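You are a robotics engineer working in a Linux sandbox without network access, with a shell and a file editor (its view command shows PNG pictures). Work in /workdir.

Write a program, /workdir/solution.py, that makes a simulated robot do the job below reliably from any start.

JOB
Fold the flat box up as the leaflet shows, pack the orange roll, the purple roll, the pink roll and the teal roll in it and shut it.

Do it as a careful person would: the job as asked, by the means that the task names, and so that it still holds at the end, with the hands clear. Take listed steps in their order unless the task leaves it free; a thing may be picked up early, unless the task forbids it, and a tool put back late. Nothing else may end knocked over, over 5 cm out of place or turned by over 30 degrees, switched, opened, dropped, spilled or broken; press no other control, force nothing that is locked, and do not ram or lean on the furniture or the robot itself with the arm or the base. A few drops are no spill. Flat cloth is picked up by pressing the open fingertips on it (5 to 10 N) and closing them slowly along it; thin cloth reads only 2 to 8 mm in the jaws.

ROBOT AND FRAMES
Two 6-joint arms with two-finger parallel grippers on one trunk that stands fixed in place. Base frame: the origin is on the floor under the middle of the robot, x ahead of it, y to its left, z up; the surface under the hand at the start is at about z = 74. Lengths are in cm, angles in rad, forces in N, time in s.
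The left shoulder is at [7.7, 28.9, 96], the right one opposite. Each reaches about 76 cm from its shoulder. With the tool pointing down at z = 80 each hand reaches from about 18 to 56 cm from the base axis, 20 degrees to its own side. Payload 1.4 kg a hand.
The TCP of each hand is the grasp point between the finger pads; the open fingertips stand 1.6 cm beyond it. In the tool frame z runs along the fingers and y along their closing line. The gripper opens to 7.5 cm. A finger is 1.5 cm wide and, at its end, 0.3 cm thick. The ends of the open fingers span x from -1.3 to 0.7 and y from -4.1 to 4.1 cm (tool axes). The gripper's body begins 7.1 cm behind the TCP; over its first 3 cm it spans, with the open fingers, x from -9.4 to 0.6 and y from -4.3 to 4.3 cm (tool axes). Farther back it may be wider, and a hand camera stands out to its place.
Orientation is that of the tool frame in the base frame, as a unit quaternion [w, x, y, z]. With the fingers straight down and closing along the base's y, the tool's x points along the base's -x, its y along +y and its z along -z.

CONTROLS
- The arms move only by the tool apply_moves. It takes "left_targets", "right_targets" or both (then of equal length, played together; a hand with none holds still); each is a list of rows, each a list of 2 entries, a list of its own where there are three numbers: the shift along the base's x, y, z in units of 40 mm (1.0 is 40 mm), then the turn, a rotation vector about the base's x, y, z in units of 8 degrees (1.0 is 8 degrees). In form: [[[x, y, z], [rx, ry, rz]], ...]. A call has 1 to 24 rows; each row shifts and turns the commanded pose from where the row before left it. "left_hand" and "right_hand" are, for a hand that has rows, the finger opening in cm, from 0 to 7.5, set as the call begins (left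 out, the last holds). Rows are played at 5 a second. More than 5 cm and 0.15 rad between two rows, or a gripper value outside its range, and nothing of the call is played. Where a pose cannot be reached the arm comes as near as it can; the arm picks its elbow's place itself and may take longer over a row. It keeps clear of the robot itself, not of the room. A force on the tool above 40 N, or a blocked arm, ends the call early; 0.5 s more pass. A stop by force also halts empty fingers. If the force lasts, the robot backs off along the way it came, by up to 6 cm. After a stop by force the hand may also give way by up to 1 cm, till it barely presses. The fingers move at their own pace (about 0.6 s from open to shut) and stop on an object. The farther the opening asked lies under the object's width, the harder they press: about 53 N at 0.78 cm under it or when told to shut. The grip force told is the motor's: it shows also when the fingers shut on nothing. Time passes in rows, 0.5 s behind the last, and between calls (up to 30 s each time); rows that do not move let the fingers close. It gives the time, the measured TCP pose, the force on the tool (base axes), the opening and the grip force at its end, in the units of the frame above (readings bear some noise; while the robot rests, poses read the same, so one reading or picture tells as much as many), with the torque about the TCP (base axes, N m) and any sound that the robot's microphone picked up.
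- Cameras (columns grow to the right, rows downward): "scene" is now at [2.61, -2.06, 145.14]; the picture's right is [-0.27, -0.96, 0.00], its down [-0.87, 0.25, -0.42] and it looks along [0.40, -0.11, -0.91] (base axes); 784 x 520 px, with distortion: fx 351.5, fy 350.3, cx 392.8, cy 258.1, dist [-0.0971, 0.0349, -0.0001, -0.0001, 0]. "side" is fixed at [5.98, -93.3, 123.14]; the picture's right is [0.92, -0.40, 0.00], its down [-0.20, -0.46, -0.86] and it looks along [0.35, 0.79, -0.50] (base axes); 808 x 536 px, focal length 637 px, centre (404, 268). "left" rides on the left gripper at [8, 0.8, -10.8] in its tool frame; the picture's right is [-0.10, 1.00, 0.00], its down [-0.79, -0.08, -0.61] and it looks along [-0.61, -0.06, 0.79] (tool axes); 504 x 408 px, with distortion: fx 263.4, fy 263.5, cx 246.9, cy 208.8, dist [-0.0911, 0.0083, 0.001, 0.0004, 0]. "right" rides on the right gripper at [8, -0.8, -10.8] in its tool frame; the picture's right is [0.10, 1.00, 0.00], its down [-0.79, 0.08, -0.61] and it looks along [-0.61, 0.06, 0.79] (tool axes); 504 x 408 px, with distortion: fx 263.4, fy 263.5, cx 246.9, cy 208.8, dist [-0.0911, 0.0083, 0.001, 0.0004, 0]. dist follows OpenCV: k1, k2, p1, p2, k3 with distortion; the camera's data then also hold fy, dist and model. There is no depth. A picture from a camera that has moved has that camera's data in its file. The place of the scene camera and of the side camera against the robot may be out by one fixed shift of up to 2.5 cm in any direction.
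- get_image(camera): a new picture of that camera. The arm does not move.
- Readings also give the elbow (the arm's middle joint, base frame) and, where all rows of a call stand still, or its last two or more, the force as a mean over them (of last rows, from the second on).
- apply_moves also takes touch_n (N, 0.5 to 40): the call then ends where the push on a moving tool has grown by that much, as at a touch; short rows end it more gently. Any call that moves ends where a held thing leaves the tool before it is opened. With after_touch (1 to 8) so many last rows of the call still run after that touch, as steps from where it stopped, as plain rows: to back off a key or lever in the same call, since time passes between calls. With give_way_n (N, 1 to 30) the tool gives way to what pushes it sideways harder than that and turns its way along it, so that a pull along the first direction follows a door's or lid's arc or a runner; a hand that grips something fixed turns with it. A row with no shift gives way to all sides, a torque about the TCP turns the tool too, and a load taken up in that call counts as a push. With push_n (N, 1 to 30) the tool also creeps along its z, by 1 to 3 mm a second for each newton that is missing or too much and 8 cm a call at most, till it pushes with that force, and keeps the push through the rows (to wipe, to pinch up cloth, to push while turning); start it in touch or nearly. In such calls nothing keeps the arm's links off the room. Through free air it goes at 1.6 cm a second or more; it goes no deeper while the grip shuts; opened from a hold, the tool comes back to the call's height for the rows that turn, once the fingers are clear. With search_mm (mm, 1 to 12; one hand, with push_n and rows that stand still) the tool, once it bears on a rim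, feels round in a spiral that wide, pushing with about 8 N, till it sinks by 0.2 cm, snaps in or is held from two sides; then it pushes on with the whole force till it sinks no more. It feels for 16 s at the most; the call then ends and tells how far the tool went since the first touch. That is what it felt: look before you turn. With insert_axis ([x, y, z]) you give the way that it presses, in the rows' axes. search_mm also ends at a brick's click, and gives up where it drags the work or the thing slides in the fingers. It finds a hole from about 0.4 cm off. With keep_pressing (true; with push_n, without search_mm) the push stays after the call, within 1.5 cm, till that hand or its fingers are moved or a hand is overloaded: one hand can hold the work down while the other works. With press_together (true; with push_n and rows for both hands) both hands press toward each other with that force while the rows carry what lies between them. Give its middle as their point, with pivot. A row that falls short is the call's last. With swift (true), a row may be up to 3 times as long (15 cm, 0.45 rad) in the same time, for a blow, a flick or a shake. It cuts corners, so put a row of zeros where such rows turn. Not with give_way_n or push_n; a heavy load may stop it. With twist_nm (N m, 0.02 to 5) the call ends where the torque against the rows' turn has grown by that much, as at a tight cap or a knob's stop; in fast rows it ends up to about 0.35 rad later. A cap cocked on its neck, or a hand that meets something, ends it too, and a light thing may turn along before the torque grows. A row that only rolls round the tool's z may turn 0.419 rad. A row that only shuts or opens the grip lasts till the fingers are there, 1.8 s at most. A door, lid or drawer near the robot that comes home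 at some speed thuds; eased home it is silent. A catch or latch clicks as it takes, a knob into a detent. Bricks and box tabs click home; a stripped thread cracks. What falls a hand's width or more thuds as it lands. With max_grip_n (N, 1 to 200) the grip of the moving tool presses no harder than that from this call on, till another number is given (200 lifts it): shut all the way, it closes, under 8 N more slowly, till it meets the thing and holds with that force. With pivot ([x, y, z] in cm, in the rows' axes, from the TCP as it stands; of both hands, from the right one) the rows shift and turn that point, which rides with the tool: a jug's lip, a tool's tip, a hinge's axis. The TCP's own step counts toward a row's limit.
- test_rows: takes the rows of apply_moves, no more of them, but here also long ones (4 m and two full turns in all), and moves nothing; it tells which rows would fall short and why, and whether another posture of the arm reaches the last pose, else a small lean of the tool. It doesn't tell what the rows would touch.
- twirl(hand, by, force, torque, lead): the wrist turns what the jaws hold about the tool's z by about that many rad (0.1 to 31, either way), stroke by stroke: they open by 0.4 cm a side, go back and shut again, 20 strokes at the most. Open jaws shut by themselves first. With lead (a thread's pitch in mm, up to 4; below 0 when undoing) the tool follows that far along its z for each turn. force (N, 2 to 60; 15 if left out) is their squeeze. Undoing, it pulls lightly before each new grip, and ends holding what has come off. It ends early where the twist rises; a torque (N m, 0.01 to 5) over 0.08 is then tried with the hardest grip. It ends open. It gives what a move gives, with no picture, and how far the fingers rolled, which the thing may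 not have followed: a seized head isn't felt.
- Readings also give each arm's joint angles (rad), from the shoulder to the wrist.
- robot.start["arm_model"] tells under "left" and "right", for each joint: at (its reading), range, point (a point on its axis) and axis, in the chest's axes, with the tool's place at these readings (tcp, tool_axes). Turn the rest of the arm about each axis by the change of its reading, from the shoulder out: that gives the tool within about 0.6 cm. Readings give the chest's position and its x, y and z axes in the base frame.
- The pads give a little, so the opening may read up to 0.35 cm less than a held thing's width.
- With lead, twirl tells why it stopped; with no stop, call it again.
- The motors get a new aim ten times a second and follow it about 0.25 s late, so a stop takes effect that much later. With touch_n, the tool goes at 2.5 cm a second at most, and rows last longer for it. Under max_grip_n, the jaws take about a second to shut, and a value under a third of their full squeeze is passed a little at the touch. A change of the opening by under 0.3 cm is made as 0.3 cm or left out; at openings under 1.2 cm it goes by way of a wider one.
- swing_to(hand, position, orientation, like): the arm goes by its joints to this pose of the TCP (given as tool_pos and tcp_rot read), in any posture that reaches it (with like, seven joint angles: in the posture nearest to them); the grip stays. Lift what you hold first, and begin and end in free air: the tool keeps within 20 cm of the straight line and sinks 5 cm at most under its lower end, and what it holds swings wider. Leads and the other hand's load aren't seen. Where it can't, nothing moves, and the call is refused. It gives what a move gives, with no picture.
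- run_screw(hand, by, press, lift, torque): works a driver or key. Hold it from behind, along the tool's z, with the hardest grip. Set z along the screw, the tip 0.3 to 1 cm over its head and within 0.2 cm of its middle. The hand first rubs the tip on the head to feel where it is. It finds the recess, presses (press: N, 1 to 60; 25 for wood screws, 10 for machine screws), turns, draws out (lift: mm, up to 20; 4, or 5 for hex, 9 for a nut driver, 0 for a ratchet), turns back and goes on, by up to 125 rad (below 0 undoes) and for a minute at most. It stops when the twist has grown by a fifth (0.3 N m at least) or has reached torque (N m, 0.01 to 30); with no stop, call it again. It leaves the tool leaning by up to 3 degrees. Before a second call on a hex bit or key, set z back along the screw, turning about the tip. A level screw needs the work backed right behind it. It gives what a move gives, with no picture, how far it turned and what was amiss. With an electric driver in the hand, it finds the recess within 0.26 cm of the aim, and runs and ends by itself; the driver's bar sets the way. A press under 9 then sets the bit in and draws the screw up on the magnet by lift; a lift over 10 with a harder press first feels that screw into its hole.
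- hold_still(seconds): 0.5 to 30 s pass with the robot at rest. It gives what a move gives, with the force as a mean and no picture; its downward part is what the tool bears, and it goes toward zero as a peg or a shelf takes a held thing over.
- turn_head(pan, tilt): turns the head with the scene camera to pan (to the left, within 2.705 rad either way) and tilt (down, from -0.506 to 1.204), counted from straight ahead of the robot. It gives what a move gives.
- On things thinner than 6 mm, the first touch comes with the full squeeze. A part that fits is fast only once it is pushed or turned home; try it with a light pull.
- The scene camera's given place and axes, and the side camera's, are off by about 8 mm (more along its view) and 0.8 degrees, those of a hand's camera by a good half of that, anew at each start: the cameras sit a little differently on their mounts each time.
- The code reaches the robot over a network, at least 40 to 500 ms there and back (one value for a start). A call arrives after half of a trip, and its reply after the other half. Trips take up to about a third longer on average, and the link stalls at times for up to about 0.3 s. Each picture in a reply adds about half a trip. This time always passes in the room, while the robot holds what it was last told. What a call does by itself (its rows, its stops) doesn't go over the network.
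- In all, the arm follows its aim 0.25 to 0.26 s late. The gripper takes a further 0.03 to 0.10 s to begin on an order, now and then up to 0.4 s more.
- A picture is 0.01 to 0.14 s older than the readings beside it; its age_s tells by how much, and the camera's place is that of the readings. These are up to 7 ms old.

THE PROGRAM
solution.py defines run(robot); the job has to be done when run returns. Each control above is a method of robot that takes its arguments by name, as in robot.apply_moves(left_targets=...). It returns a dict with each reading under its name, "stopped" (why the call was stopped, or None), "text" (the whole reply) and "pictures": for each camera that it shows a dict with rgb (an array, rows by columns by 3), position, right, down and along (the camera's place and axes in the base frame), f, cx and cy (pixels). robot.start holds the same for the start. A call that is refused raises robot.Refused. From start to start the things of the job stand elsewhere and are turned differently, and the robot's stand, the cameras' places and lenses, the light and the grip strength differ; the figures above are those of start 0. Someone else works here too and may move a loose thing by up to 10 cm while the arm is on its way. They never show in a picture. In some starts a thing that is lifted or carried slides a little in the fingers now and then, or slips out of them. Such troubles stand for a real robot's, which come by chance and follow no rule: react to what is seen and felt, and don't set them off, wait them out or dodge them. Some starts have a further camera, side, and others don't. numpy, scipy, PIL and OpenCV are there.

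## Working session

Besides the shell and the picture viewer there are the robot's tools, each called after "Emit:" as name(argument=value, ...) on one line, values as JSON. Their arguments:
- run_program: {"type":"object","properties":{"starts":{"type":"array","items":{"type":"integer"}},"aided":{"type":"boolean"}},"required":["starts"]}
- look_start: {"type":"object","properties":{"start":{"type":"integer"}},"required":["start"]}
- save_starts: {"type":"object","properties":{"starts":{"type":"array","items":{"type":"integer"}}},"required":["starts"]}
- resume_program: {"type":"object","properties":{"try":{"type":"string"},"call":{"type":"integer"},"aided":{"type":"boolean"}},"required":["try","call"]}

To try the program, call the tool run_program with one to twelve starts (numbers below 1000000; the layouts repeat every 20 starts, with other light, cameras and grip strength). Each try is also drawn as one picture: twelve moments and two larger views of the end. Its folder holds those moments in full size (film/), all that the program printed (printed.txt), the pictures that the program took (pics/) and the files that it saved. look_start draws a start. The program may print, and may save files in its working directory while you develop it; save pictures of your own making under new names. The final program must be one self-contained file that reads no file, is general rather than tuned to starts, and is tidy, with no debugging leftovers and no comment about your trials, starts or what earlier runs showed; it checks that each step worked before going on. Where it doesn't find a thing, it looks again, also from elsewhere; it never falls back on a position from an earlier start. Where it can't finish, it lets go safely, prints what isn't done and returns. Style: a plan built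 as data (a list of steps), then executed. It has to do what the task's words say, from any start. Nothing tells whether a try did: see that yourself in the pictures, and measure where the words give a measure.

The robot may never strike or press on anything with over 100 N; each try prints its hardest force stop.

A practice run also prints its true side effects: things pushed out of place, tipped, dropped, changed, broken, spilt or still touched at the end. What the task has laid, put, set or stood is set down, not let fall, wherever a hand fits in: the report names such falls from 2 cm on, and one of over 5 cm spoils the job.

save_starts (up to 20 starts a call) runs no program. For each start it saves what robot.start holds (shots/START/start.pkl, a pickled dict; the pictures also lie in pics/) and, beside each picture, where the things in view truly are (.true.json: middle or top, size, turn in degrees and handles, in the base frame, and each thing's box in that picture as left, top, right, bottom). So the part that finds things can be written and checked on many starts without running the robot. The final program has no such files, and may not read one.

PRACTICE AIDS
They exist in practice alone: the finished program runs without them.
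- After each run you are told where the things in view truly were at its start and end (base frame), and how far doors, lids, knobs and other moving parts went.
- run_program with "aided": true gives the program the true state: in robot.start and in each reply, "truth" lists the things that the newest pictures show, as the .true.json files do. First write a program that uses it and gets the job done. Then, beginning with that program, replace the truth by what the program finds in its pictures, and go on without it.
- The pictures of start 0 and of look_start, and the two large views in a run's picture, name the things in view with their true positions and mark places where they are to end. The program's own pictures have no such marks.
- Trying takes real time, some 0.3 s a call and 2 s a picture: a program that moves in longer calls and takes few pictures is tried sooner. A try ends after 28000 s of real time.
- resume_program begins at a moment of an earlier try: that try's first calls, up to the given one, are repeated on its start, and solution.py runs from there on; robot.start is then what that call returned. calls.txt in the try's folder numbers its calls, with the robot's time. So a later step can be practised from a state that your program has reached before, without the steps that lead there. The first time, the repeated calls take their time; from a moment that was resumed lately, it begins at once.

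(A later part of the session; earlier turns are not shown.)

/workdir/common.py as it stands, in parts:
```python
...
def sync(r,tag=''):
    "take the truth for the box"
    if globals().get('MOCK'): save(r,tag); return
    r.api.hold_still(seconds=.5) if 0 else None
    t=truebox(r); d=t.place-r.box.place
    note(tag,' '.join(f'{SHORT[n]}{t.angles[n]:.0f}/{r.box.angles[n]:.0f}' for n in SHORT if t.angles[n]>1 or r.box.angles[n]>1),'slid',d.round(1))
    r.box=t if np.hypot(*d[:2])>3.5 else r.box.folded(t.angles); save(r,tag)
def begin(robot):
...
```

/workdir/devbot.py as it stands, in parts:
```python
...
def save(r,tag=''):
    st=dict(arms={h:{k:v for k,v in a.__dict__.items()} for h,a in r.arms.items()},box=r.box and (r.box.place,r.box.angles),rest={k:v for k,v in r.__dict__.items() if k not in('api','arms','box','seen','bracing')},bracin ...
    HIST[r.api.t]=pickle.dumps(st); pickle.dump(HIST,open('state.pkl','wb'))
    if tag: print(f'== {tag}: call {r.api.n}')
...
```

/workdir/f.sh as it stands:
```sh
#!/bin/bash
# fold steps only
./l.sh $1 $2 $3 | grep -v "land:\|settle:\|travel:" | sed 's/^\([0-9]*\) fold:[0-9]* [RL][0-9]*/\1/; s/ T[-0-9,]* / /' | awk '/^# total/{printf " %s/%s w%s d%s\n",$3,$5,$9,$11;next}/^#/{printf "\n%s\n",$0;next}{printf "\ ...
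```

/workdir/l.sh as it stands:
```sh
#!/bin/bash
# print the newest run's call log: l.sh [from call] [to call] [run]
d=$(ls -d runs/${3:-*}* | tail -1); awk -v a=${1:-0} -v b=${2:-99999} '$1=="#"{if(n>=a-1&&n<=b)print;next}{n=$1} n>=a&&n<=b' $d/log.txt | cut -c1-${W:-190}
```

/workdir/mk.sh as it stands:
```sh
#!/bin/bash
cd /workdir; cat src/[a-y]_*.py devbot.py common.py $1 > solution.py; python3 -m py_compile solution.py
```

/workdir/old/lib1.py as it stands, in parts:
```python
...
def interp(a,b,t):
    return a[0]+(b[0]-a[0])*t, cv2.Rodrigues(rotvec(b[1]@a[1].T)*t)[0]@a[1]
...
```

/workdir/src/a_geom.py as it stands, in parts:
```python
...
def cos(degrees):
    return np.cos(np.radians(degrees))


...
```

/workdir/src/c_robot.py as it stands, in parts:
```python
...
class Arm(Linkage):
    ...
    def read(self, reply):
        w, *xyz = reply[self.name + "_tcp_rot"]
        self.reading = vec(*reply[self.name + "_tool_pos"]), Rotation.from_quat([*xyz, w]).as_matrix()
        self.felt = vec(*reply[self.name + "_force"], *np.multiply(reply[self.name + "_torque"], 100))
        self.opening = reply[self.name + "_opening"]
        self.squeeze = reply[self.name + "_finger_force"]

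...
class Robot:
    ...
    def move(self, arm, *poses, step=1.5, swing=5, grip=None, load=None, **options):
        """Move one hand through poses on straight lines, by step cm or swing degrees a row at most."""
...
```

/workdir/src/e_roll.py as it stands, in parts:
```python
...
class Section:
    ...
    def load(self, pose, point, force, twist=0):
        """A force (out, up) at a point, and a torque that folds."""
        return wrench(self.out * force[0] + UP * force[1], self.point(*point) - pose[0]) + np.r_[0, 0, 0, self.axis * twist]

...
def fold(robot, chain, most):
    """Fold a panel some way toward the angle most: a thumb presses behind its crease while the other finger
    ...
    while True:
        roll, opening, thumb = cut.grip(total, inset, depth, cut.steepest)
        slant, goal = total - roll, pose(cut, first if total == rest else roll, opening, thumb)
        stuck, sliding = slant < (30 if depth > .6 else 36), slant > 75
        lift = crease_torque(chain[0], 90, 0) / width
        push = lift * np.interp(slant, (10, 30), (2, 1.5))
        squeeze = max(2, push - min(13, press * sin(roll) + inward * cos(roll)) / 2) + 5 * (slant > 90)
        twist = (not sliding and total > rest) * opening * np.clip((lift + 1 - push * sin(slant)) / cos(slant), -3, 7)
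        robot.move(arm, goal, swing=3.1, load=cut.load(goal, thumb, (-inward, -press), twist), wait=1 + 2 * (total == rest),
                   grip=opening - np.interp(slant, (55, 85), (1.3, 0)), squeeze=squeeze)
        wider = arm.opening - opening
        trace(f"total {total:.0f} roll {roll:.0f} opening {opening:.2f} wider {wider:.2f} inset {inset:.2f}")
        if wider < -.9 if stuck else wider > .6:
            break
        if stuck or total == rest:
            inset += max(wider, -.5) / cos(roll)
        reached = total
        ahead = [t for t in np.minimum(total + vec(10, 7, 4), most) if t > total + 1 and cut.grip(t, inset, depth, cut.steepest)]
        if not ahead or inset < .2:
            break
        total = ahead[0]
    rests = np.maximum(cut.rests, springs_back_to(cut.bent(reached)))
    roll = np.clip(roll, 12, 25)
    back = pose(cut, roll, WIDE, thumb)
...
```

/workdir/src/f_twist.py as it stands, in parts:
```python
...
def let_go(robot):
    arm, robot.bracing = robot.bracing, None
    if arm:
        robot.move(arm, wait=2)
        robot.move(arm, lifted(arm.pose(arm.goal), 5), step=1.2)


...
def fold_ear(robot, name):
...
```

```bash
cd /workdir && python3 - <<'E'
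s=open('src/e_roll.py').read()
old=s[s.index("        robot.move(arm, goal, swing=3.1"):s.index("        wider = arm.opening - opening")]
new='''        try:
            robot.move(arm, goal, swing=3.1, load=cut.load(goal, thumb, (-inward, -press), twist), wait=1 + 2 * (total == rest),
                       grip=opening - np.interp(slant, (55, 85), (1.3, 0)), squeeze=squeeze)
        except Stopped:
            break
'''
s=s.replace(old,new)
s=s.replace("inset += max(wider, -.5) / cos(roll)","inset += max(wider, -.5) / cos(roll) * (wider > -.9)")
open('src/e_roll.py','w').write(s)
E
cat > e27.py <<'E'
RESUME="057"
def passes(r,chain,most,want,n=4):
    for i in range(n):
        if sum(r.box.angles[c] for c in chain)>=want: break
        fold(r,chain,most); sync(r,'fold')
def run(robot):
    r,R,L=begin(robot)
    passes(r,['near side'],160,76)
    passes(r,['wall top','inner wall'],175,85,5)
E
./mk.sh e27.py && time python3 mock.py 18 221 2>&1 | tail -20
```

```text
fold ['near side'] right 0 10 1 38.0 rest 0 inset 2.7 depth 0.0
== fold: call 244
fold ['near side'] right 0 0 1 38.0 rest 32 inset 3.1 depth 1.5
== fold: call 271
fold ['wall top', 'inner wall'] right 0 0 1 38.0 rest 0 inset 2.2 depth 0.0
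== fold: call 293
fold ['wall top', 'inner wall'] right 0 0 1 38.0 rest 23 inset 2.4 depth 1.4
== fold: call 322
fold ['wall top', 'inner wall'] right 0 0 1 38.0 rest 78 inset 4.2 depth 1.7
== fold: call 347
real	0m6.763s
user	0m10.007s
sys	0m0.714s
```

```bash
cd /workdir && cat > e27.py <<'E'
RESUME="057"
def passes(r,chain,most,want,n=4):
    for i in range(n):
        if sum(r.box.angles[c] for c in chain)>=want: break
        fold(r,chain,most); sync(r,'fold')
def run(robot):
    r,R,L=begin(robot)
    passes(r,['near side'],160,76)
    for e in ('far back ear','far front ear','near front ear','near back ear'):
        fold_ear(r,e); sync(r,'ear')
    let_go(r); save(r,'ears')
    passes(r,['wall top','inner wall'],175,85,5)
E
./mk.sh e27.py && time python3 mock.py 18 186 2>&1 | tail -30
```

```text
fold ['near side'] right 0 10 1 38.0 rest 0 inset 2.7 depth 0.0
== fold: call 208
fold ['near side'] right 0 0 1 38.0 rest 32 inset 3.1 depth 1.5
== fold: call 235
twist far back ear right [ 10.5 -11.4   0. ] [-0.91  0.42  0.  ] 1 1.8333333333333333 [  0. 150.]
brace left [-6.  15.5  0.3] [ 0.  -0.3 -1. ]
== ear: call 267
twist far front ear right [10.5 11.4  0. ] [-1.  0.  0.] -1 3.5 [ 15. 150.]
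brace left [-6.  15.5  0.3] [ 0.4 -0.6 -0.7]
== ear: call 298
twist near front ear right [-10.2  10.7   0. ] [0.97 0.26 0.  ] -1 1.5 [  0. 150.]
brace left [ 6.  15.5  0.3] [-0.2 -0.6 -0.8]
== ear: call 334
twist near back ear right [-10.2 -10.7   0. ] [ 1. -0.  0.] 1 0.0 [  0. 150.]
== ear: call 354
== ears: call 356
fold ['wall top', 'inner wall'] right -1.5 0 1 38.0 rest 0 inset 2.2 depth 0.0
== fold: call 380
fold ['wall top', 'inner wall'] right -1.5 0 1 38.0 rest 23 inset 2.4 depth 1.4
== fold: call 409
fold ['wall top', 'inner wall'] right 0 0 1 38.0 rest 78 inset 4.2 depth 1.7
== fold: call 434
real	0m12.776s
user	0m17.784s
sys	0m1.042s
```

Emit:
resume_program(try="057_start18", call=186, aided=true)

```text
start 18: the program ran to its end; ended at 792 s after 317 calls; force stops 2, the hardest at 40 N; side effects: none; picture: runs/058_start18/film.png
truly, at the start (base frame, cm): flat box middle [39.5, -10.4, 74.1], turned 173.0 degrees; orange roll middle [35.6, 22.7, 75.5], turned -141.0 degrees; flat box inside top [39.4, -10.5, 74.3], turned 173.0 degrees; purple roll middle [35.4, 14.1, 75.5], turned -106.0 degrees; pink roll middle [44.2, 22.6, 75.5], turned -71.0 degrees; teal roll middle [44.0, 14.0, 75.5], turned -36.0 degrees; flat box right side middle [29.4, -9.2, 74.1], turned to 0.0 degrees (shut 90.0, open 0.0); flat box right front ear middle [30.7, 1.5, 74.1], turned to 0.0 degrees (shut 90.0, open 0.0); label roll tray middle [39.8, 18.4, 74.6], turned -91.0 degrees; flat box right back ear middle [28.2, -19.7, 74.1], turned to 0.0 degrees (shut 90.0, open 0.0); flat box front wall middle [40.7, 0.2, 74.1], turned to -0.0 degrees (shut 90.0, open 0.0); flat box wall top middle [40.9, 2.5, 74.1], turned to 0.0 degrees (shut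 90.0, open 0.0); flat box back wall middle [38.2, -20.9, 74.1], turned to -0.0 degrees (shut 90.0, open 0.0); flat box inner wall middle [41.2, 4.7, 74.1], turned to 0.0 degrees (shut 90.0, open 0.0); flat box right lid wing middle [27.9, -30.2, 74.1], turned to 0.0 degrees (shut 90.0, open 0.0); flat box left side middle [49.5, -11.5, 74.1], turned to 0.0 degrees (shut 90.0, open 0.0)
truly, at the end (base frame, cm): flat box middle [35.7, -18.6, 74.2], turned 174.0 degrees; orange roll middle [35.6, 22.7, 75.5], turned -141.0 degrees; flat box inside top [35.7, -18.8, 74.3], turned 174.0 degrees; purple roll middle [35.4, 14.1, 75.5], turned -106.0 degrees; pink roll middle [44.2, 22.6, 75.5], turned -71.0 degrees; teal roll middle [44.0, 14.0, 75.5], turned -36.0 degrees; flat box inner wall middle [37.3, -3.7, 74.9], turned to 1.1 degrees (shut 90.0, open 0.0); flat box wall top middle [37.1, -5.8, 74.2], turned to 15.3 degrees (shut 90.0, open 0.0); flat box front wall middle [36.9, -8.1, 74.2], turned to -0.0 degrees (shut 90.0, open 0.0); flat box left front ear middle [44.5, -8.9, 76.2], turned to 22.0 degrees (shut 90.0, open 0.0); flat box right front ear middle [26.8, -6.9, 74.2], turned to 0.1 degrees (shut 90.0, open 0.0); flat box left side middle [44.3, -19.5, 76.1], turned to 77.4 degrees (shut 90.0, open 0.0); flat box right side middle [25.7, -17.6, 74.2], turned to 0.1 degrees (shut 90.0, open 0.0); label roll tray middle [39.8, 18.4, 74.6], turned -91.0 degrees; flat box left back ear middle [41.2, -28.0, 76.5], turned to 78.8 degrees (shut 90.0, open 0.0); flat box back wall middle [34.6, -29.2, 74.2], turned to -0.0 degrees (shut 90.0, open 0.0)
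truly, parts that move: flat box right side turns from 90 (shut) to 0 (open) degrees: 0 at the start, 0 to 7.2 on the way, 0.1 at the end; flat box right front ear turns from 90 (shut) to 0 (open) degrees: 0 at the start, 0 to 0.1 on the way, 0.1 at the end; flat box right back ear turns from 90 (shut) to 0 (open) degrees: 0 at the start, 0 to 1.3 on the way, 0.1 at the end; flat box front wall turns from 90 (shut) to 0 (open) degrees: -0 at the start, -5.1 to -0 on the way, -0 at the end; flat box wall top turns from 90 (shut) to 0 (open) degrees: 0 at the start, 0 to 36.8 on the way, 15.3 at the end; flat box back wall turns from 90 (shut) to 0 (open) degrees: -0 at the start, -0.2 to 1.1 on the way, -0 at the end; flat box inner wall turns from 90 (shut) to 0 (open) degrees: 0 at the start, -0.3 to 14.1 on the way, 1.1 at the end; flat box right lid wing turns from 90 (shut) to 0 (open) degrees: 0 at the start, 0 to 0.1 on the way, 0.1 at the end
/77 flap44/44 slid [-0.6 -0.9 -1.4]
== fold: call 207
fold ['near side'] right 0 10 1 38.0 rest 0 inset 2.7 depth 0.0
fold fs77/77 flap44/44 slid [-0.6 -0.9 -1.7]
== fold: call 225
fold ['near side'] right 0 10 1 38.0 rest 0 inset 2.7 depth 0.0
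fold fs77/77 flap44/44 slid [-0.6 -1.  -1.7]
== fold: call 245
fold ['near side'] right 1.5 10 1 38.0 rest 0 inset 2.7 depth 0.0
fold fs77/77 flap44/44 slid [-0.4 -0.9 -2. ]
== fold: call 263
twist far back ear right [ 10.5 -11.4   0. ] [-0.91  0.42  0.  ] 1 1.8333333333333333 [  0. 150.]
brace left [-6.  15.5  0.3] [ 0.  -0.3 -1. ]
ear fs78/75 fbe80/82 flap44/44 slid [-0.8 -0.7 -2.6]
== ear: call 302
twist far front ear right [10.5 11.4  0. ] [-1.  0.  0.] -1 3.5 [ 15. 150.]
brace left [-6.  15.5  0.3] [ 0.4 -0.6 -0.7]
ear fs78/75 ffe22/24 fbe80/80 flap44/44 slid [-0.7 -0.9 -1.8]
== ear: call 329
twist near front ear left [-10.2  10.7   0. ] [1. 0. 0.] -1 0.0 [ 22.5 150. ]
brace right [  5.  -18.    0.3] [ 0.  0. -1.]
ear fs78/77 ffe22/22 nfe0/82 fbe80/80 nbe1/1 wt0/1 flap44/44 slid [-0.3 -1.  -1.8]
== ear: call 356
twist near back ear right [-10.2 -10.7   0. ] [ 1. -0.  0.] 1 0.0 [  7.5 150. ]
brace left [ 0.  15.5  0.3] [ 0.  0. -1.]
ear fs78/77 ffe22/22 fbe80/79 nbe0/82 flap44/44 slid [ 0.1 -0.7 -0.7]
== ear: call 392
== ears: call 394
fold ['wall top', 'inner wall'] right 0 0 1 38.0 rest 0 inset 2.2 depth 0.0
STOP 407 stopped in row 1 (right hand): the arm was blocked (hand on something outside); the commanded pose is now the 
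fold fs78/76 ffe22/22 fbe79/80 flap44/44 slid [-0.2 -1.5 -2. ]
== fold: call 410
fold ['wall top', 'inner wall'] right 0 0 1 38.0 rest 1 inset 2.2 depth 0.0
STOP 428 stopped in row 4 (right hand): the force on the tool passed its limit at 40 N (the readings are from after the
fold fs78/76 ffe22/21 fbe79/79 wt6/2 iw-0/1 flap44/44 slid [-0.5 -1.8 -2.2]
== fold: call 431
fold ['wall top', 'inner wall'] right 0 0 1 38.0 rest 5 inset 2.2 depth 0.3
STOP 453 stopped in row 4 (right hand): the force on the tool passed its limit at 40 N (the readings are from after the
fold fs78/76 ffe22/21 fbe79/79 wt8/6 iw0/1 flap44/44 slid [-0.3 -2.  -2.3]
== fold: call 456
fold ['wall top', 'inner wall'] right 0 0 1 38.0 rest 8 inset 2.2 depth 0.5
fold fs77/77 ffe22/21 fbe79/79 wt14/12 iw1/7 flap44/44 slid [-0.4 -1.9 -2.2]
== fold: call 481
fold ['wall top', 'inner wall'] right 0 0 1 38.0 rest 15 inset 2.3 depth 1.0
fold fs77/77 ffe22/22 fbe79/79 wt15/13 iw1/5 flap44/44 slid [-0.6 -1.7 -2.2]
== fold: call 503
```

```bash
cd /workdir && ./l.sh 186 226 | grep -v "travel" | cut -c1-130; ./f.sh 226 263; ./f.sh 394 503
```

```text
189 fold:960 R7 e-1.2,-0.8,-1.0 r-1,4,1 F0,0,2 T-4,1,0 o7.4g0 | 
190 settle:649 R2 e-0.9,-0.4,-0.9 r-1,3,1 F1,-1,-1 T2,4,0 o7.4g0 | 
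191 settle:649 R2 e0.2,0.4,0.1 r1,0,0 F1,0,-2 T2,4,3 o7.4g0 | 
192 settle:649 R2 e-0.2,-0.3,0.0 r0,0,0 F1,1,-2 T6,5,0 o7.4g0 | 
193 settle:649 R2 e-0.2,-0.2,0.1 r0,0,0 F-1,-2,1 T2,1,3 o7.4g0 | 
194 land:653 R3 e0.0,0.1,0.2 r0,0,0 F-1,-1,1 T1,4,-1 o7.4g0 | 
195 land:659 R2 e0.0,0.0,0.3 r0,0,0 F0,-1,1 T-2,2,-3 o7.4g0 | 
196 land:659 R2 e-0.1,0.0,0.1 r0,0,0 F-1,-1,2 T0,4,1 o7.4g0 | 
197 land:659 R2 e0.0,0.0,0.3 r0,0,0 F0,1,5 T7,19,-4 o7.4g0 | 
198 land:659 R2 e0.1,0.1,0.5 r0,0,0 F1,3,8 T9,29,-10 o7.4g0 | 
199 fold:964 R4 e-0.1,0.0,0.0 r0,0,0 F-1,0,-1 T2,-2,-2 o6.5g0 | 
200 fold:966 R4 e-0.5,0.3,-0.2 r1,2,1 F0,-2,6 T-1,17,-8 o6.5g0 | 
201 fold:966 R4 e-0.5,0.3,0.0 r1,3,1 F2,-2,20 T11,10,-2 o6.4g0 | 
202 fold:977 R4 e-0.5,0.3,-0.1 r1,3,1 F-1,-2,20 T12,-6,-2 o6.2g2 | 
# total 0 roll -3 opening 6.60 wider -0.40 inset 2.67
203 fold:977 R4 e-0.2,0.3,-0.1 r0,1,1 F-5,-1,26 T14,-110,13 o6.1g6 | ns7
# total 10 roll 3 opening 6.17 wider -0.05 inset 2.27
204 fold:977 R3 e0.4,0.3,-0.2 r1,0,1 F-3,-2,25 T19,-73,1 o4.6g0 | ns0
# total 20 roll 10 opening 6.04 wider -1.48 inset 2.22
205 fold:995 R3 e-0.2,0.2,-0.1 r0,1,1 F-2,-2,18 T8,-81,4 o7.3g0 | 
206 fold:996 R4 e-0.1,0.3,-0.3 r0,1,1 F-2,1,4 T10,-24,7 o7.4g0 | 
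207 fold:997 R5 e-0.2,0.0,-0.2 r1,1,1 F0,0,-1 T5,-5,-2 o7.4g0 | 
# fold fs78/77 flap44/44 slid [-0.6 -0.9 -1.4]
# fold ['near side'] right 0 10 1 38.0 rest 0 inset 2.7 depth 0.0
210 fold:960 R7 e-1.2,-0.7,-0.9 r-1,3,1 F0,0,1 T-2,8,-3 o7.4g0 | 
211 settle:649 R2 e-0.4,-0.6,-0.7 r-1,1,1 F0,1,-2 T4,5,-3 o7.4g0 | 
212 settle:649 R2 e0.0,0.0,0.0 r0,0,1 F1,0,-3 T-1,6,2 o7.4g0 | 
213 land:653 R3 e-0.1,-0.1,0.2 r0,1,1 F-2,-2,2 T-2,10,1 o7.4g0 | 
214 land:659 R2 e0.0,0.1,0.1 r0,0,1 F-1,-1,1 T-3,1,-2 o7.4g0 | 
215 land:659 R2 e0.1,0.1,0.1 r0,0,1 F0,0,3 T4,10,-2 o7.4g0 | 
216 land:659 R2 e0.0,0.1,0.3 r0,0,1 F-1,1,6 T8,19,-5 o7.4g0 | 
217 fold:964 R4 e0.0,0.3,0.0 r0,0,1 F-2,0,-1 T3,0,-9 o6.4g0 | 
218 fold:966 R4 e-0.4,0.6,-0.2 r2,2,2 F0,-1,8 T1,16,-4 o6.4g0 | 
219 fold:966 R4 e-0.5,0.6,0.0 r2,3,2 F1,-1,21 T8,4,-4 o6.4g0 | 
220 fold:977 R4 e-0.4,0.6,0.0 r2,3,2 F-2,-1,20 T11,-11,-1 o6.2g3 | 
# total 0 roll -3 opening 6.60 wider -0.44 inset 2.67
221 fold:977 R4 e-0.1,0.6,0.1 r1,1,1 F-5,-1,29 T18,-118,-3 o6.1g7 | ns7
# total 10 roll 3 opening 6.13 wider -0.05 inset 2.23
222 fold:977 R3 e0.6,0.7,-0.1 r1,0,2 F-2,-1,27 T19,-72,-2 o4.5g0 | ns0
# total 20 roll 10 opening 6.00 wider -1.52 inset 2.18
223 fold:995 R3 e-0.2,0.5,0.0 r1,1,2 F-3,-1,20 T15,-82,6 o7.4g0 | 
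224 fold:996 R4 e-0.1,0.5,-0.2 r1,1,2 F-1,1,4 T9,-18,8 o7.4g0 | 
225 fold:997 R5 e-0.3,0.1,-0.3 r1,1,2 F0,0,-2 T5,0,-1 o7.4g0 | 
# fold fs77/77 flap44/44 slid [-0.6 -0.9 -1.7]
# fold ['near side'] right 0 10 1 38.0 rest 0 inset 2.7 depth 0.0
# fold fs77/77 flap44/44 slid [-0.6 -0.9 -1.7]
# fold ['near side'] right 0 10 1 38.0 rest 0 inset 2.7 depth 0.0
240 e-0.4,1.5,0.0 r4,3,1 F-1,1,20 o6.2g3 |  B35.4,-14.9,-6.0 0/-2 w-0.36 d2.67
241 e-0.2,1.4,0.0 r3,1,0 F-5,1,26 o5.9g20 | ns7 10/3 w-0.33 d2.31
242 e0.5,1.3,-0.1 r3,0,1 F-3,-1,26 o4.4g0 | ns0 20/10 w-1.44 d1.98
# fold fs77/77 flap44/44 slid [-0.6 -1.  -1.7]
# fold ['near side'] right 1.5 10 1 38.0 rest 0 inset 2.7 depth 0.0
258 e-0.2,0.6,0.0 r2,3,2 F0,-2,21 o6.2g6 |  0/-3 w-0.40 d2.67
259 e0.2,0.5,-0.1 r1,0,1 F-4,-1,27 o6.2g4 | ns5 10/3 w-0.01 d2.27
260 e0.8,0.5,-0.1 r1,-1,2 F-2,-2,26 o4.6g0 | ns0 20/9 w-1.44 d2.26
# fold fs77/77 flap44/44 slid [-0.4 -0.9 -2. ]
# twist far back ear right [ 10.5 -11.4   0. ] [-0.91  0.42  0.  ] 1 1.8333333333333333 [  0. 150.]
# brace left [-6.  15.5  0.3] [ 0.  -0.3 -1. ]
# fold ['wall top', 'inner wall'] right 0 0 1 38.0 rest 0 inset 2.2 depth 0.0
# fold fs78/76 ffe22/22 fbe79/80 flap44/44 slid [-0.2 -1.5 -2. ]
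# fold ['wall top', 'inner wall'] right 0 0 1 38.0 rest 1 inset 2.2 depth 0.0
424 e0.3,0.6,0.5 r2,-1,0 F0,4,22 o6.1g22 |  1/-2 w-0.47 d2.19
425 e0.4,0.3,0.4 r1,-1,0 F2,4,24 o6.1g5 | wt6 iw5 11/4 w-0.01 d1.72
426 e0.3,0.3,0.3 r1,-1,0 F0,2,22 o5.8g8 | wt10 iw10 21/11 w-0.24 d1.72
427 e0.4,0.2,0.3 r0,-1,0 F1,3,23 o5.7g2 | wt16 iw14 31/18 w0.03 d1.47
# fold fs78/76 ffe22/21 fbe79/79 wt6/2 iw-0/1 flap44/44 slid [-0.5 -1.8 -2.2]
# fold ['wall top', 'inner wall'] right 0 0 1 38.0 rest 5 inset 2.2 depth 0.3
449 e0.3,0.4,0.5 r1,-1,0 F1,4,23 o6.2g9 |  5/-1 w-0.37 d2.19
450 e0.4,0.3,0.5 r1,-1,0 F0,3,25 o6.2g5 | wt12 iw4 15/5 w0.01 d1.82
451 e0.4,0.3,0.4 r0,-1,0 F2,3,24 o5.8g7 | wt17 iw8 25/11 w-0.27 d1.83
452 e0.4,0.2,0.4 r0,-1,0 F0,3,24 o5.4g5 | wt21 iw12 B35.7,-16.5,-6.0 35/18 w-0.27 d1.56
# fold fs78/76 ffe22/21 fbe79/79 wt8/6 iw0/1 flap44/44 slid [-0.3 -2.  -2.3]
# fold ['wall top', 'inner wall'] right 0 0 1 38.0 rest 8 inset 2.2 depth 0.5
473 e0.5,0.4,0.5 r1,-1,0 F1,4,23 o6.2g7 |  8/-1 w-0.44 d2.24
474 e0.4,0.1,0.3 r1,-1,0 F1,3,23 o6.1g3 | wt15 iw4 18/5 w0.02 d1.80
475 e0.5,0.1,0.3 r0,-2,0 F1,3,23 o5.8g5 | wt20 iw8 28/11 w-0.25 d1.82
476 e0.6,0.2,0.2 r1,-2,0 F2,3,23 o5.1g3 | wt23 iw11 B35.8,-17.6,-6.0 38/18 w-0.50 d1.56
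477 e0.7,0.0,0.3 r0,-2,0 F2,4,24 o4.8g6 | wt29 iw14 48/27 w-0.23 d1.04
478 e0.7,-0.2,0.3 r-1,-2,0 F2,3,24 o4.4g6 | wt36 B35.8,-18.0,-6.0 58/36 w-0.26 d0.78
# fold fs77/77 ffe22/21 fbe79/79 wt14/12 iw1/7 flap44/44 slid [-0.4 -1.9 -2.2]
# fold ['wall top', 'inner wall'] right 0 0 1 38.0 rest 15 inset 2.3 depth 1.0
496 e0.5,0.7,0.6 r2,-1,0 F1,4,24 o5.9g14 |  15/-1 w-0.63 d2.29
497 e0.4,0.5,0.5 r1,-2,0 F1,3,24 o5.3g10 | wt21 iw5 25/5 w-0.64 d1.79
498 e0.5,0.3,0.5 r1,-2,0 F1,3,25 o5.0g6 | wt26 iw8 35/12 w-0.36 d1.29
499 e0.4,0.2,0.2 r1,-2,0 F0,4,21 o4.4g5 | wt31 iw11 B35.8,-18.4,-6.0 45/20 w-0.52 d0.92
500 e0.4,-0.1,0.2 r-1,-2,0 F-1,3,23 o4.0g6 | wt37 iw13 55/31 w-0.31 d0.39
# fold fs77/77 ffe22/22 fbe79/79 wt15/13 iw1/5 flap44/44 slid [-0.6 -1.7 -2.2]
```

```bash
cd /workdir && grep -h "^crack\|^fold \[" runs/04[12]*/printed.txt runs/05[13]*/printed.txt | head -20; grep -n "def crack" -A42 old/src_ctx8/e_roll.py | cut -c1-170; ./f.sh 25 46 053;  ./f.sh 71 115 053 | head -24
```

```text
crack ['near side'] right 0 0 1
crack ['far side'] right 0 0 -1
crack ['wall top', 'inner wall'] right -1.5 0 1 38.0
crack fs76/75 ns76/75 ffe80/80 nfe80/80 fbe78/78 nbe79/79 wt18/6 iw-1/6 slid [-0.8 -0.8 -1.5]
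fold ['far side'] right 0 0 -1 38.0 rest 0 inset 2.7 depth 0.0
fold ['far side'] right 0 0 -1 38.0 rest 6 inset 2.7 depth 0.2
fold ['far side'] right 0 0 -1 38.0 rest 33 inset 3.1 depth 1.6
fold ['flap'] right 0 0 -1 38.0 rest 0 inset 3.5 depth 0.0
fold ['flap'] right 0 0 -1 38.0 rest 10 inset 3.5 depth 0.4
fold ['flap'] right 0 0 -1 38.0 rest 36 inset 3.9 depth 1.2
92:def crack(robot, chain):
93-    """Lift a panel off the table: one finger presses behind its crease while the other squeezes its edge upward."""
94-    press, squeeze, inward = 24, 10, 2
95-    rolls = np.arange(-4, 39, 6.)
96-    model = sections(robot, chain, (0,), (0,))[0]
97-    out, up = model.edge(model.rests)
98-    inset, depth, width = 6.6 - out, np.clip(up, 0, 1.5), model.widths.sum()
99-    grips = {roll: model.edge_grip(inset, roll, depth) for roll in rolls}
100-
101-    def pose(cut, roll, back=0):
102-        return cut.pose(grips[roll][2], roll, -grips[roll][1] / 2, back)
103-
104-    def rate(cut):
105-        rooms = np.minimum.accumulate(cut.room([pose(cut, rolls[0], 7)] + [pose(cut, roll) for roll in rolls], WIDE, press))[1:]
106-        cut.rolls, room = rolls[rooms > 0], rooms[-3]
107-        return room if room < 0 else min(room, 1.5) + len(cut.rolls) / 2 - abs(cut.lean) / 45 - abs(cut.along) / 20
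108-
109-    cut = choose(sections(robot, chain), rate, f"lift the {chain[-1]}")
110-    arm, rolls, roll = cut.arm, cut.rolls, rolls[0]
111-    _, opening, thumb = grips[roll]
112-    note("crack", chain, arm.name, cut.along, cut.lean, cut.flip, rolls[-1])
113-    robot.make_way(arm, [pose(cut, roll, 7), pose(cut, rolls[-1])])
114-    robot.travel(arm, pose(cut, roll, 7), WIDE)
115-    robot.look(arm.name)
116-    cut.aim()
117-    robot.move(arm, cut.pose(thumb, roll, -opening / 2 - .15, 1.2), step=1, wait=1)
118-    robot.settle(arm, .25)
119-    cut.middle += UP * robot.land(arm, cut.pose(thumb, roll, -opening / 2 - .15))
120-    down = pose(cut, roll)
121-    robot.move(arm, down, load=cut.load(down, thumb, (0, -2)), grip=opening - .1, squeeze=20, wait=3)
122-    for share in (.5, 1):
123-        robot.move(arm, load=cut.load(down, thumb, (0, -press * share)), wait=3)
124-    robot.move(arm, load=cut.load(down, thumb, (-inward, -press)), grip=opening - 1.5, squeeze=squeeze, wait=3)
125-    reached = 0
126-    for roll in rolls[1:]:
127-        total, opening, thumb = grips[roll] = cut.edge_grip(inset, roll, depth)
128-        lift = crease_torque(chain[0], cut.bent(total)[0], cut.rests[0]) / width + 1
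129-        twist = opening * (lift - squeeze * sin(total - roll)) / cos(total - roll)
130-        before = arm.opening
131-        robot.move(arm, pose(cut, roll), swing=3.1, load=cut.load(pose(cut, roll), thumb, (-inward, -press), twist),
132-                   grip=0, squeeze=squeeze, wait=1)
133-        inset -= (opening - arm.opening) / cos(roll)
134-        if arm.opening < before - 1 or inset < .2:
39 e0.5,0.3,0.5 r0,-2,0 F2,0,23 o6.3g8 |  0/-3 w-0.32 d2.67
40 e0.4,0.3,0.4 r1,-1,0 F4,1,24 o6.2g12 | fs11 10/3 w-0.01 d2.35
41 e0.6,0.4,0.5 r1,-1,0 F5,1,24 o6.2g8 | fs20 20/9 w0.00 d2.34
42 e0.1,0.3,0.2 r1,-1,0 F3,1,23 o4.9g0 | fs6 30/15 w-1.15 d2.34
# fold fs6/4 slid [-0.3 -0.4 -2.1]
# fold ['far side'] right 0 0 -1 38.0 rest 6 inset 2.7 depth 0.2
# fold fs33/19 slid [-0.6 -0.3 -1.7]
# fold ['far side'] right 0 0 -1 38.0 rest 33 inset 3.1 depth 1.6
85 e0.2,0.4,0.6 r1,-1,0 F1,0,23 o6.3g10 |  33/2 w-0.25 d3.12
86 e0.2,0.4,0.6 r1,-1,0 F4,0,24 o5.7g10 | fs46 B36.7,-14.9,-8.0 43/8 w-0.43 d2.87
87 e0.0,0.3,0.6 r1,0,0 F4,-1,24 o5.2g9 | fs57 53/14 w-0.29 d2.44
88 e0.0,0.4,0.7 r1,0,0 F4,0,25 o4.5g8 | fs67 B36.4,-14.8,-7.0 63/20 w-0.39 d2.14
89 e-0.5,0.3,0.4 r1,1,0 F4,0,24 o3.4g1 | fs90 73/28 w-0.84 d1.73
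# fold fs44/36 slid [-1.1 -0.4 -0.9]
# fold ['flap'] right 0 0 -1 38.0 rest 0 inset 3.5 depth 0.0
106 e0.3,-0.4,0.1 r-3,-1,0 F2,0,22 o6.2g8 |  0/-3 w-0.32 d3.45
107 e0.3,-0.2,0.0 r-1,-1,0 F2,-4,24 o6.2g7 | flap9 10/2 w-0.02 d3.13
108 e0.3,-0.1,0.0 r-1,-1,0 F1,-3,22 o6.1g12 | flap19 20/7 w-0.01 d3.12
109 e0.4,-0.1,0.0 r0,-1,0 F2,-3,23 o6.0g7 | flap28 30/12 w0.01 d3.11
110 e0.3,0.3,-0.2 r0,-2,0 F1,-2,22 o4.6g0 | flap10 40/16 w-1.19 d3.12
# fold fs44/43 flap10/10 slid [-0.6 -1.  -1.1]
# fold ['flap'] right 0 0 -1 38.0 rest 10 inset 3.5 depth 0.4
```

```bash
cd /workdir && ./l.sh 400 431 | grep -v "travel" | cut -c1-130;  ./l.sh 465 481 | grep -v "travel" | grep " B"| cut -c1-130
```

```text
400 settle:649 R2 e-1.2,-0.7,-1.0 r0,1,1 F-3,-4,2 T5,0,-3 o7.4g0 | 
401 settle:649 R2 e-1.1,-0.7,-1.0 r0,1,1 F-2,-4,2 T9,1,5 o7.4g0 | 
402 settle:649 R2 e-1.2,-0.7,-1.0 r0,1,1 F-3,-4,2 T13,-3,3 o7.4g0 | 
403 land:653 R3 e-0.8,-0.3,-0.3 r1,0,1 F1,1,9 T30,-13,1 o7.4g0 | 
404 fold:964 R4 e-0.4,0.1,0.0 r2,0,0 F3,0,11 T33,-11,-7 o6.4g0 |  B35.8,-15.2,-6.0
405 fold:966 R4 e-0.7,0.1,0.2 r2,1,0 F-1,-3,21 T25,-20,-3 o6.4g0 | fw-0
406 fold:966 R4 e-1.1,-0.1,0.2 r2,1,1 F-3,-4,36 T-13,-28,-1 o6.4g0 | 
407 fold:977 R4 e-0.8,0.1,-0.3 r2,1,0 F0,1,2 T-15,-2,2 o6.2g4 | 
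408 fold:995 R4 e-0.3,0.1,0.1 r0,0,0 F1,2,18 T-64,-2,-8 o7.4g0 |  B35.8,-15.5,-6.0
409 fold:996 R4 e-0.6,-0.1,-0.4 r0,1,0 F1,1,2 T-17,-4,-10 o7.4g0 | 
410 fold:997 R5 e-0.3,0.0,-0.6 r0,1,0 F-1,0,-1 T0,-2,-6 o7.4g0 | 
# fold fs78/76 ffe22/22 fbe79/80 flap44/44 slid [-0.2 -1.5 -2. ]
# fold ['wall top', 'inner wall'] right 0 0 1 38.0 rest 1 inset 2.2 depth 0.0
414 fold:960 R7 e-0.1,0.1,-0.1 r0,0,0 F-1,1,1 T-1,7,-1 o7.4g0 | 
415 land:653 R3 e0.0,0.2,0.0 r0,0,0 F-1,1,1 T-2,5,-7 o7.4g0 | 
416 land:659 R2 e0.1,0.2,0.1 r0,0,0 F1,1,2 T1,3,-3 o7.4g0 | 
417 land:659 R2 e0.0,0.0,0.1 r0,0,0 F0,1,2 T0,0,-5 o7.4g0 | 
418 land:659 R2 e0.0,0.0,0.0 r0,0,0 F0,0,5 T11,0,-3 o7.4g0 | 
419 land:659 R2 e0.0,0.0,0.2 r0,0,0 F0,0,5 T15,-3,-5 o7.4g0 | 
420 land:659 R2 e0.0,0.1,0.4 r0,0,0 F0,0,6 T16,1,-7 o7.4g0 | 
421 fold:964 R4 e0.3,0.5,0.0 r1,-1,0 F3,5,1 T7,2,-1 o6.6g0 | 
422 fold:966 R4 e0.3,0.6,0.2 r2,-1,0 F2,1,11 T33,2,-9 o6.5g0 | 
423 fold:966 R4 e0.2,0.6,0.4 r2,0,0 F1,0,22 T-42,4,2 o6.5g0 | 
424 fold:977 R4 e0.3,0.6,0.5 r2,-1,0 F0,4,22 T-53,-5,-5 o6.1g22 | 
# total 1 roll -2 opening 6.59 wider -0.47 inset 2.19
425 fold:977 R4 e0.4,0.3,0.4 r1,-1,0 F2,4,24 T-80,-7,-6 o6.1g5 | wt6 iw5
# total 11 roll 4 opening 6.09 wider -0.01 inset 1.72
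426 fold:977 R4 e0.3,0.3,0.3 r1,-1,0 F0,2,22 T-68,-10,-8 o5.8g8 | wt10 iw10
# total 21 roll 11 opening 6.00 wider -0.24 inset 1.72
427 fold:977 R4 e0.4,0.2,0.3 r0,-1,0 F1,3,23 T-68,-8,-6 o5.7g2 | wt16 iw14
# total 31 roll 18 opening 5.65 wider 0.03 inset 1.47
428 fold:977 R4 e0.1,0.2,-0.4 r0,-1,0 F1,1,4 T-24,-4,0 o5.0g3 | wt22 iw13 B35.8,-15.8,-6.0
429 fold:995 R3 e0.3,0.3,0.2 r1,0,0 F0,-1,19 T-41,-13,9 o7.3g0 | wt6 iw-0 B35.8,-16.1,-6.0
430 fold:996 R4 e0.0,0.1,-0.2 r0,0,0 F0,-1,1 T5,-6,5 o7.4g0 | 
431 fold:997 R5 e-0.1,0.0,-0.1 r0,1,0 F0,0,-2 T2,-4,4 o7.4g0 | 
# fold fs78/76 ffe22/21 fbe79/79 wt6/2 iw-0/1 flap44/44 slid [-0.5 -1.8 -2.2]
# fold ['wall top', 'inner wall'] right 0 0 1 38.0 rest 5 inset 2.2 depth 0.3
476 fold:977 R4 e0.6,0.2,0.2 r1,-2,0 F2,3,23 T-54,1,-18 o5.1g3 | wt23 iw11 B35.8,-17.6,-6.0
478 fold:977 R4 e0.7,-0.2,0.3 r-1,-2,0 F2,3,24 T-32,-2,-9 o4.4g6 | wt36 B35.8,-18.0,-6.0
```

```bash
cd /workdir && for r in 054 055 056; do echo "--- $r"; ./f.sh 0 999 $r | head -34; done; ./f.sh 46 71 053; ./l.sh 56 68 053 | cut -c1-110
```

```text
--- 054
# fold ['far side'] right 0 0 -1 38.0 rest 44 inset 3.4 depth 1.5
170 e-0.1,0.3,0.6 r1,-1,0 F3,1,24 o6.4g0 |  44/8 w-0.14 d3.37
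171 e0.3,0.4,0.7 r1,-1,0 F6,0,24 o6.1g0 | fs54 54/13 w-0.21 d3.37
172 e0.5,0.4,0.7 r1,-2,0 F6,1,24 o5.7g0 | fs60 64/18 w-0.23 d3.37
173 e0.6,0.5,0.8 r1,-2,0 F6,1,25 o5.3g0 | fs67 B35.8,-15.0,-6.0 74/22 w-0.24 d3.37
174 e0.8,0.5,0.9 r2,-2,0 F7,1,24 o4.9g0 | fs73 84/26 w-0.19 d3.37
175 e1.0,0.5,0.9 r2,-2,0 F8,1,24 o4.5g0 | fs79 B35.5,-15.0,-6.0 94/30 w-0.11 d3.37
--- 055
# fold ['far side'] right 0 0 -1 38.0 rest 44 inset 3.4 depth 1.5
171 e0.3,0.4,0.6 r1,-1,0 F2,-1,26 o6.2g6 |  44/8 w-0.34 d3.37
172 e0.4,0.4,0.6 r1,-1,0 F3,1,24 o5.7g0 | fs58 54/13 w-0.57 d3.37
173 e0.7,0.5,0.7 r1,-2,0 F4,1,25 o5.6g0 | fs59 B36.1,-15.0,-7.0 64/18 w-0.35 d3.37
174 e1.0,0.5,0.8 r2,-2,0 F4,1,26 o5.2g0 | fs66 74/22 w-0.36 d3.37
175 e1.1,0.5,0.7 r2,-2,0 F4,1,24 o4.7g6 | fs72 84/26 w-0.39 d3.37
176 e1.3,0.5,0.8 r2,-3,0 F6,0,23 o4.2g2 | fs79 B35.6,-15.0,-7.0 94/30 w-0.39 d3.37
--- 056
# fold ['far side'] right 0 0 -1 38.0 rest 44 inset 3.4 depth 1.5
# probe tips 4.68,0.01,0.21 11.10,0.01,1.11 z 0.14,0.00,-0.99 shift -0.3,-0.1,-0.3 -1.2,0.3,-0.2 63/95
# probe tips 4.87,0.01,0.24 11.05,0.01,1.11 z 0.14,0.01,-0.99 shift -0.3,-0.2,-0.3 -1.4,0.6,-0.6 60/94
 44/8 w-0.34 d3.37
# probe tips 5.10,0.01,0.29 10.87,0.03,1.77 z 0.25,0.01,-0.97 shift -0.2,-0.2,-0.2 -1.6,0.7,-0.9 63/89
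 54/13 w-0.33 d3.37
# probe tips 5.30,0.00,0.31 10.61,0.06,2.11 z 0.32,0.01,-0.95 shift -0.1,-0.1,-0.3 -1.2,0.6,-1.2 69/89
 64/18 w-0.35 d3.37
# probe tips 5.49,0.00,0.35 10.30,0.08,2.43 z 0.40,0.01,-0.92 shift -0.1,-0.1,-0.3 -1.2,0.7,-1.4 64/84
 74/22 w-0.32 d3.37
# probe tips 5.79,0.03,0.36 9.95,0.06,2.60 z 0.47,0.01,-0.88 shift 0.0,-0.1,-0.2 -1.3,0.8,-1.5 53/73
 84/26 w-0.39 d3.37
# probe tips 6.14,0.15,0.48 9.69,0.02,2.80 z 0.55,0.00,-0.84 shift -0.1,0.0,-0.3 -1.1,-0.1,-1.7 42/59
 94/30 w-0.39 d3.37
# fold fs44/49 flap44/44 slid [-1.8 -0.7 -0.7]
# fold fs6/4 slid [-0.3 -0.4 -2.1]
# fold ['far side'] right 0 0 -1 38.0 rest 6 inset 2.7 depth 0.2
61 e0.4,0.3,0.6 r1,-1,0 F5,2,25 o6.4g13 |  6/-1 w-0.22 d2.67
62 e0.3,0.2,0.6 r1,-1,0 F4,1,25 o6.4g10 | fs14 16/5 w0.06 d2.45
63 e0.4,0.2,0.6 r1,-1,0 F4,0,25 o6.2g11 | fs24 26/10 w-0.01 d2.51
64 e0.4,0.1,0.6 r1,-1,0 F4,0,24 o6.1g10 | fs34 36/16 w0.00 d2.50
65 e0.4,0.0,0.6 r1,-1,0 F3,0,24 o5.9g7 | fs44 46/22 w0.05 d2.50
66 e0.5,0.0,0.6 r1,-1,0 F4,0,24 o5.7g9 | fs54 56/28 w0.02 d2.56
67 e0.6,0.0,0.7 r1,-1,0 F5,0,22 o5.4g8 | fs63 66/34 w-0.01 d2.58
68 e0.7,0.0,0.8 r1,-2,0 F5,-1,23 o5.2g8 | fs68 70/37 w0.02 d2.56
# fold fs33/19 slid [-0.6 -0.3 -1.7]
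# fold ['far side'] right 0 0 -1 38.0 rest 33 inset 3.1 depth 1.6
56 land:657 R2 e-0.3,-0.3,0.5 r0,1,0 F-2,0,5 T1,-18,6 o7.4g0 | 
57 land:657 R2 e-0.3,-0.3,0.7 r0,1,0 F-4,0,6 T5,-25,4 o7.4g0 | 
58 fold:958 R4 e0.3,0.1,0.0 r0,-1,0 F4,1,1 T-8,-1,5 o6.4g0 | 
59 fold:960 R4 e0.2,0.0,0.1 r0,-1,0 F2,1,11 T-2,27,4 o6.4g0 | 
60 fold:960 R4 e0.3,0.1,0.6 r0,-1,0 F1,0,24 T-4,72,4 o6.4g0 | 
61 fold:968 R4 e0.4,0.3,0.6 r1,-1,0 F5,2,25 T-3,71,-1 o6.4g13 | 
# total 6 roll -1 opening 6.58 wider -0.22 inset 2.67
62 fold:968 R4 e0.3,0.2,0.6 r1,-1,0 F4,1,25 T7,82,8 o6.4g10 | fs14
# total 16 roll 5 opening 6.30 wider 0.06 inset 2.45
63 fold:968 R3 e0.4,0.2,0.6 r1,-1,0 F4,0,25 T8,84,5 o6.2g11 | fs24
# total 26 roll 10 opening 6.25 wider -0.01 inset 2.51
64 fold:968 R3 e0.4,0.1,0.6 r1,-1,0 F4,0,24 T10,74,5 o6.1g10 | fs34
# total 36 roll 16 opening 6.08 wider 0.00 inset 2.50
65 fold:968 R3 e0.4,0.0,0.6 r1,-1,0 F3,0,24 T9,59,6 o5.9g7 | fs44
# total 46 roll 22 opening 5.87 wider 0.05 inset 2.50
66 fold:968 R3 e0.5,0.0,0.6 r1,-1,0 F4,0,24 T6,36,7 o5.7g9 | fs54
# total 56 roll 28 opening 5.66 wider 0.02 inset 2.56
67 fold:968 R3 e0.6,0.0,0.7 r1,-1,0 F5,0,22 T-2,8,11 o5.4g8 | fs63
# total 66 roll 34 opening 5.37 wider -0.01 inset 2.58
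68 fold:968 R2 e0.7,0.0,0.8 r1,-2,0 F5,-1,23 T9,7,3 o5.2g8 | fs68
# total 70 roll 37 opening 5.22 wider 0.02 inset 2.56
```

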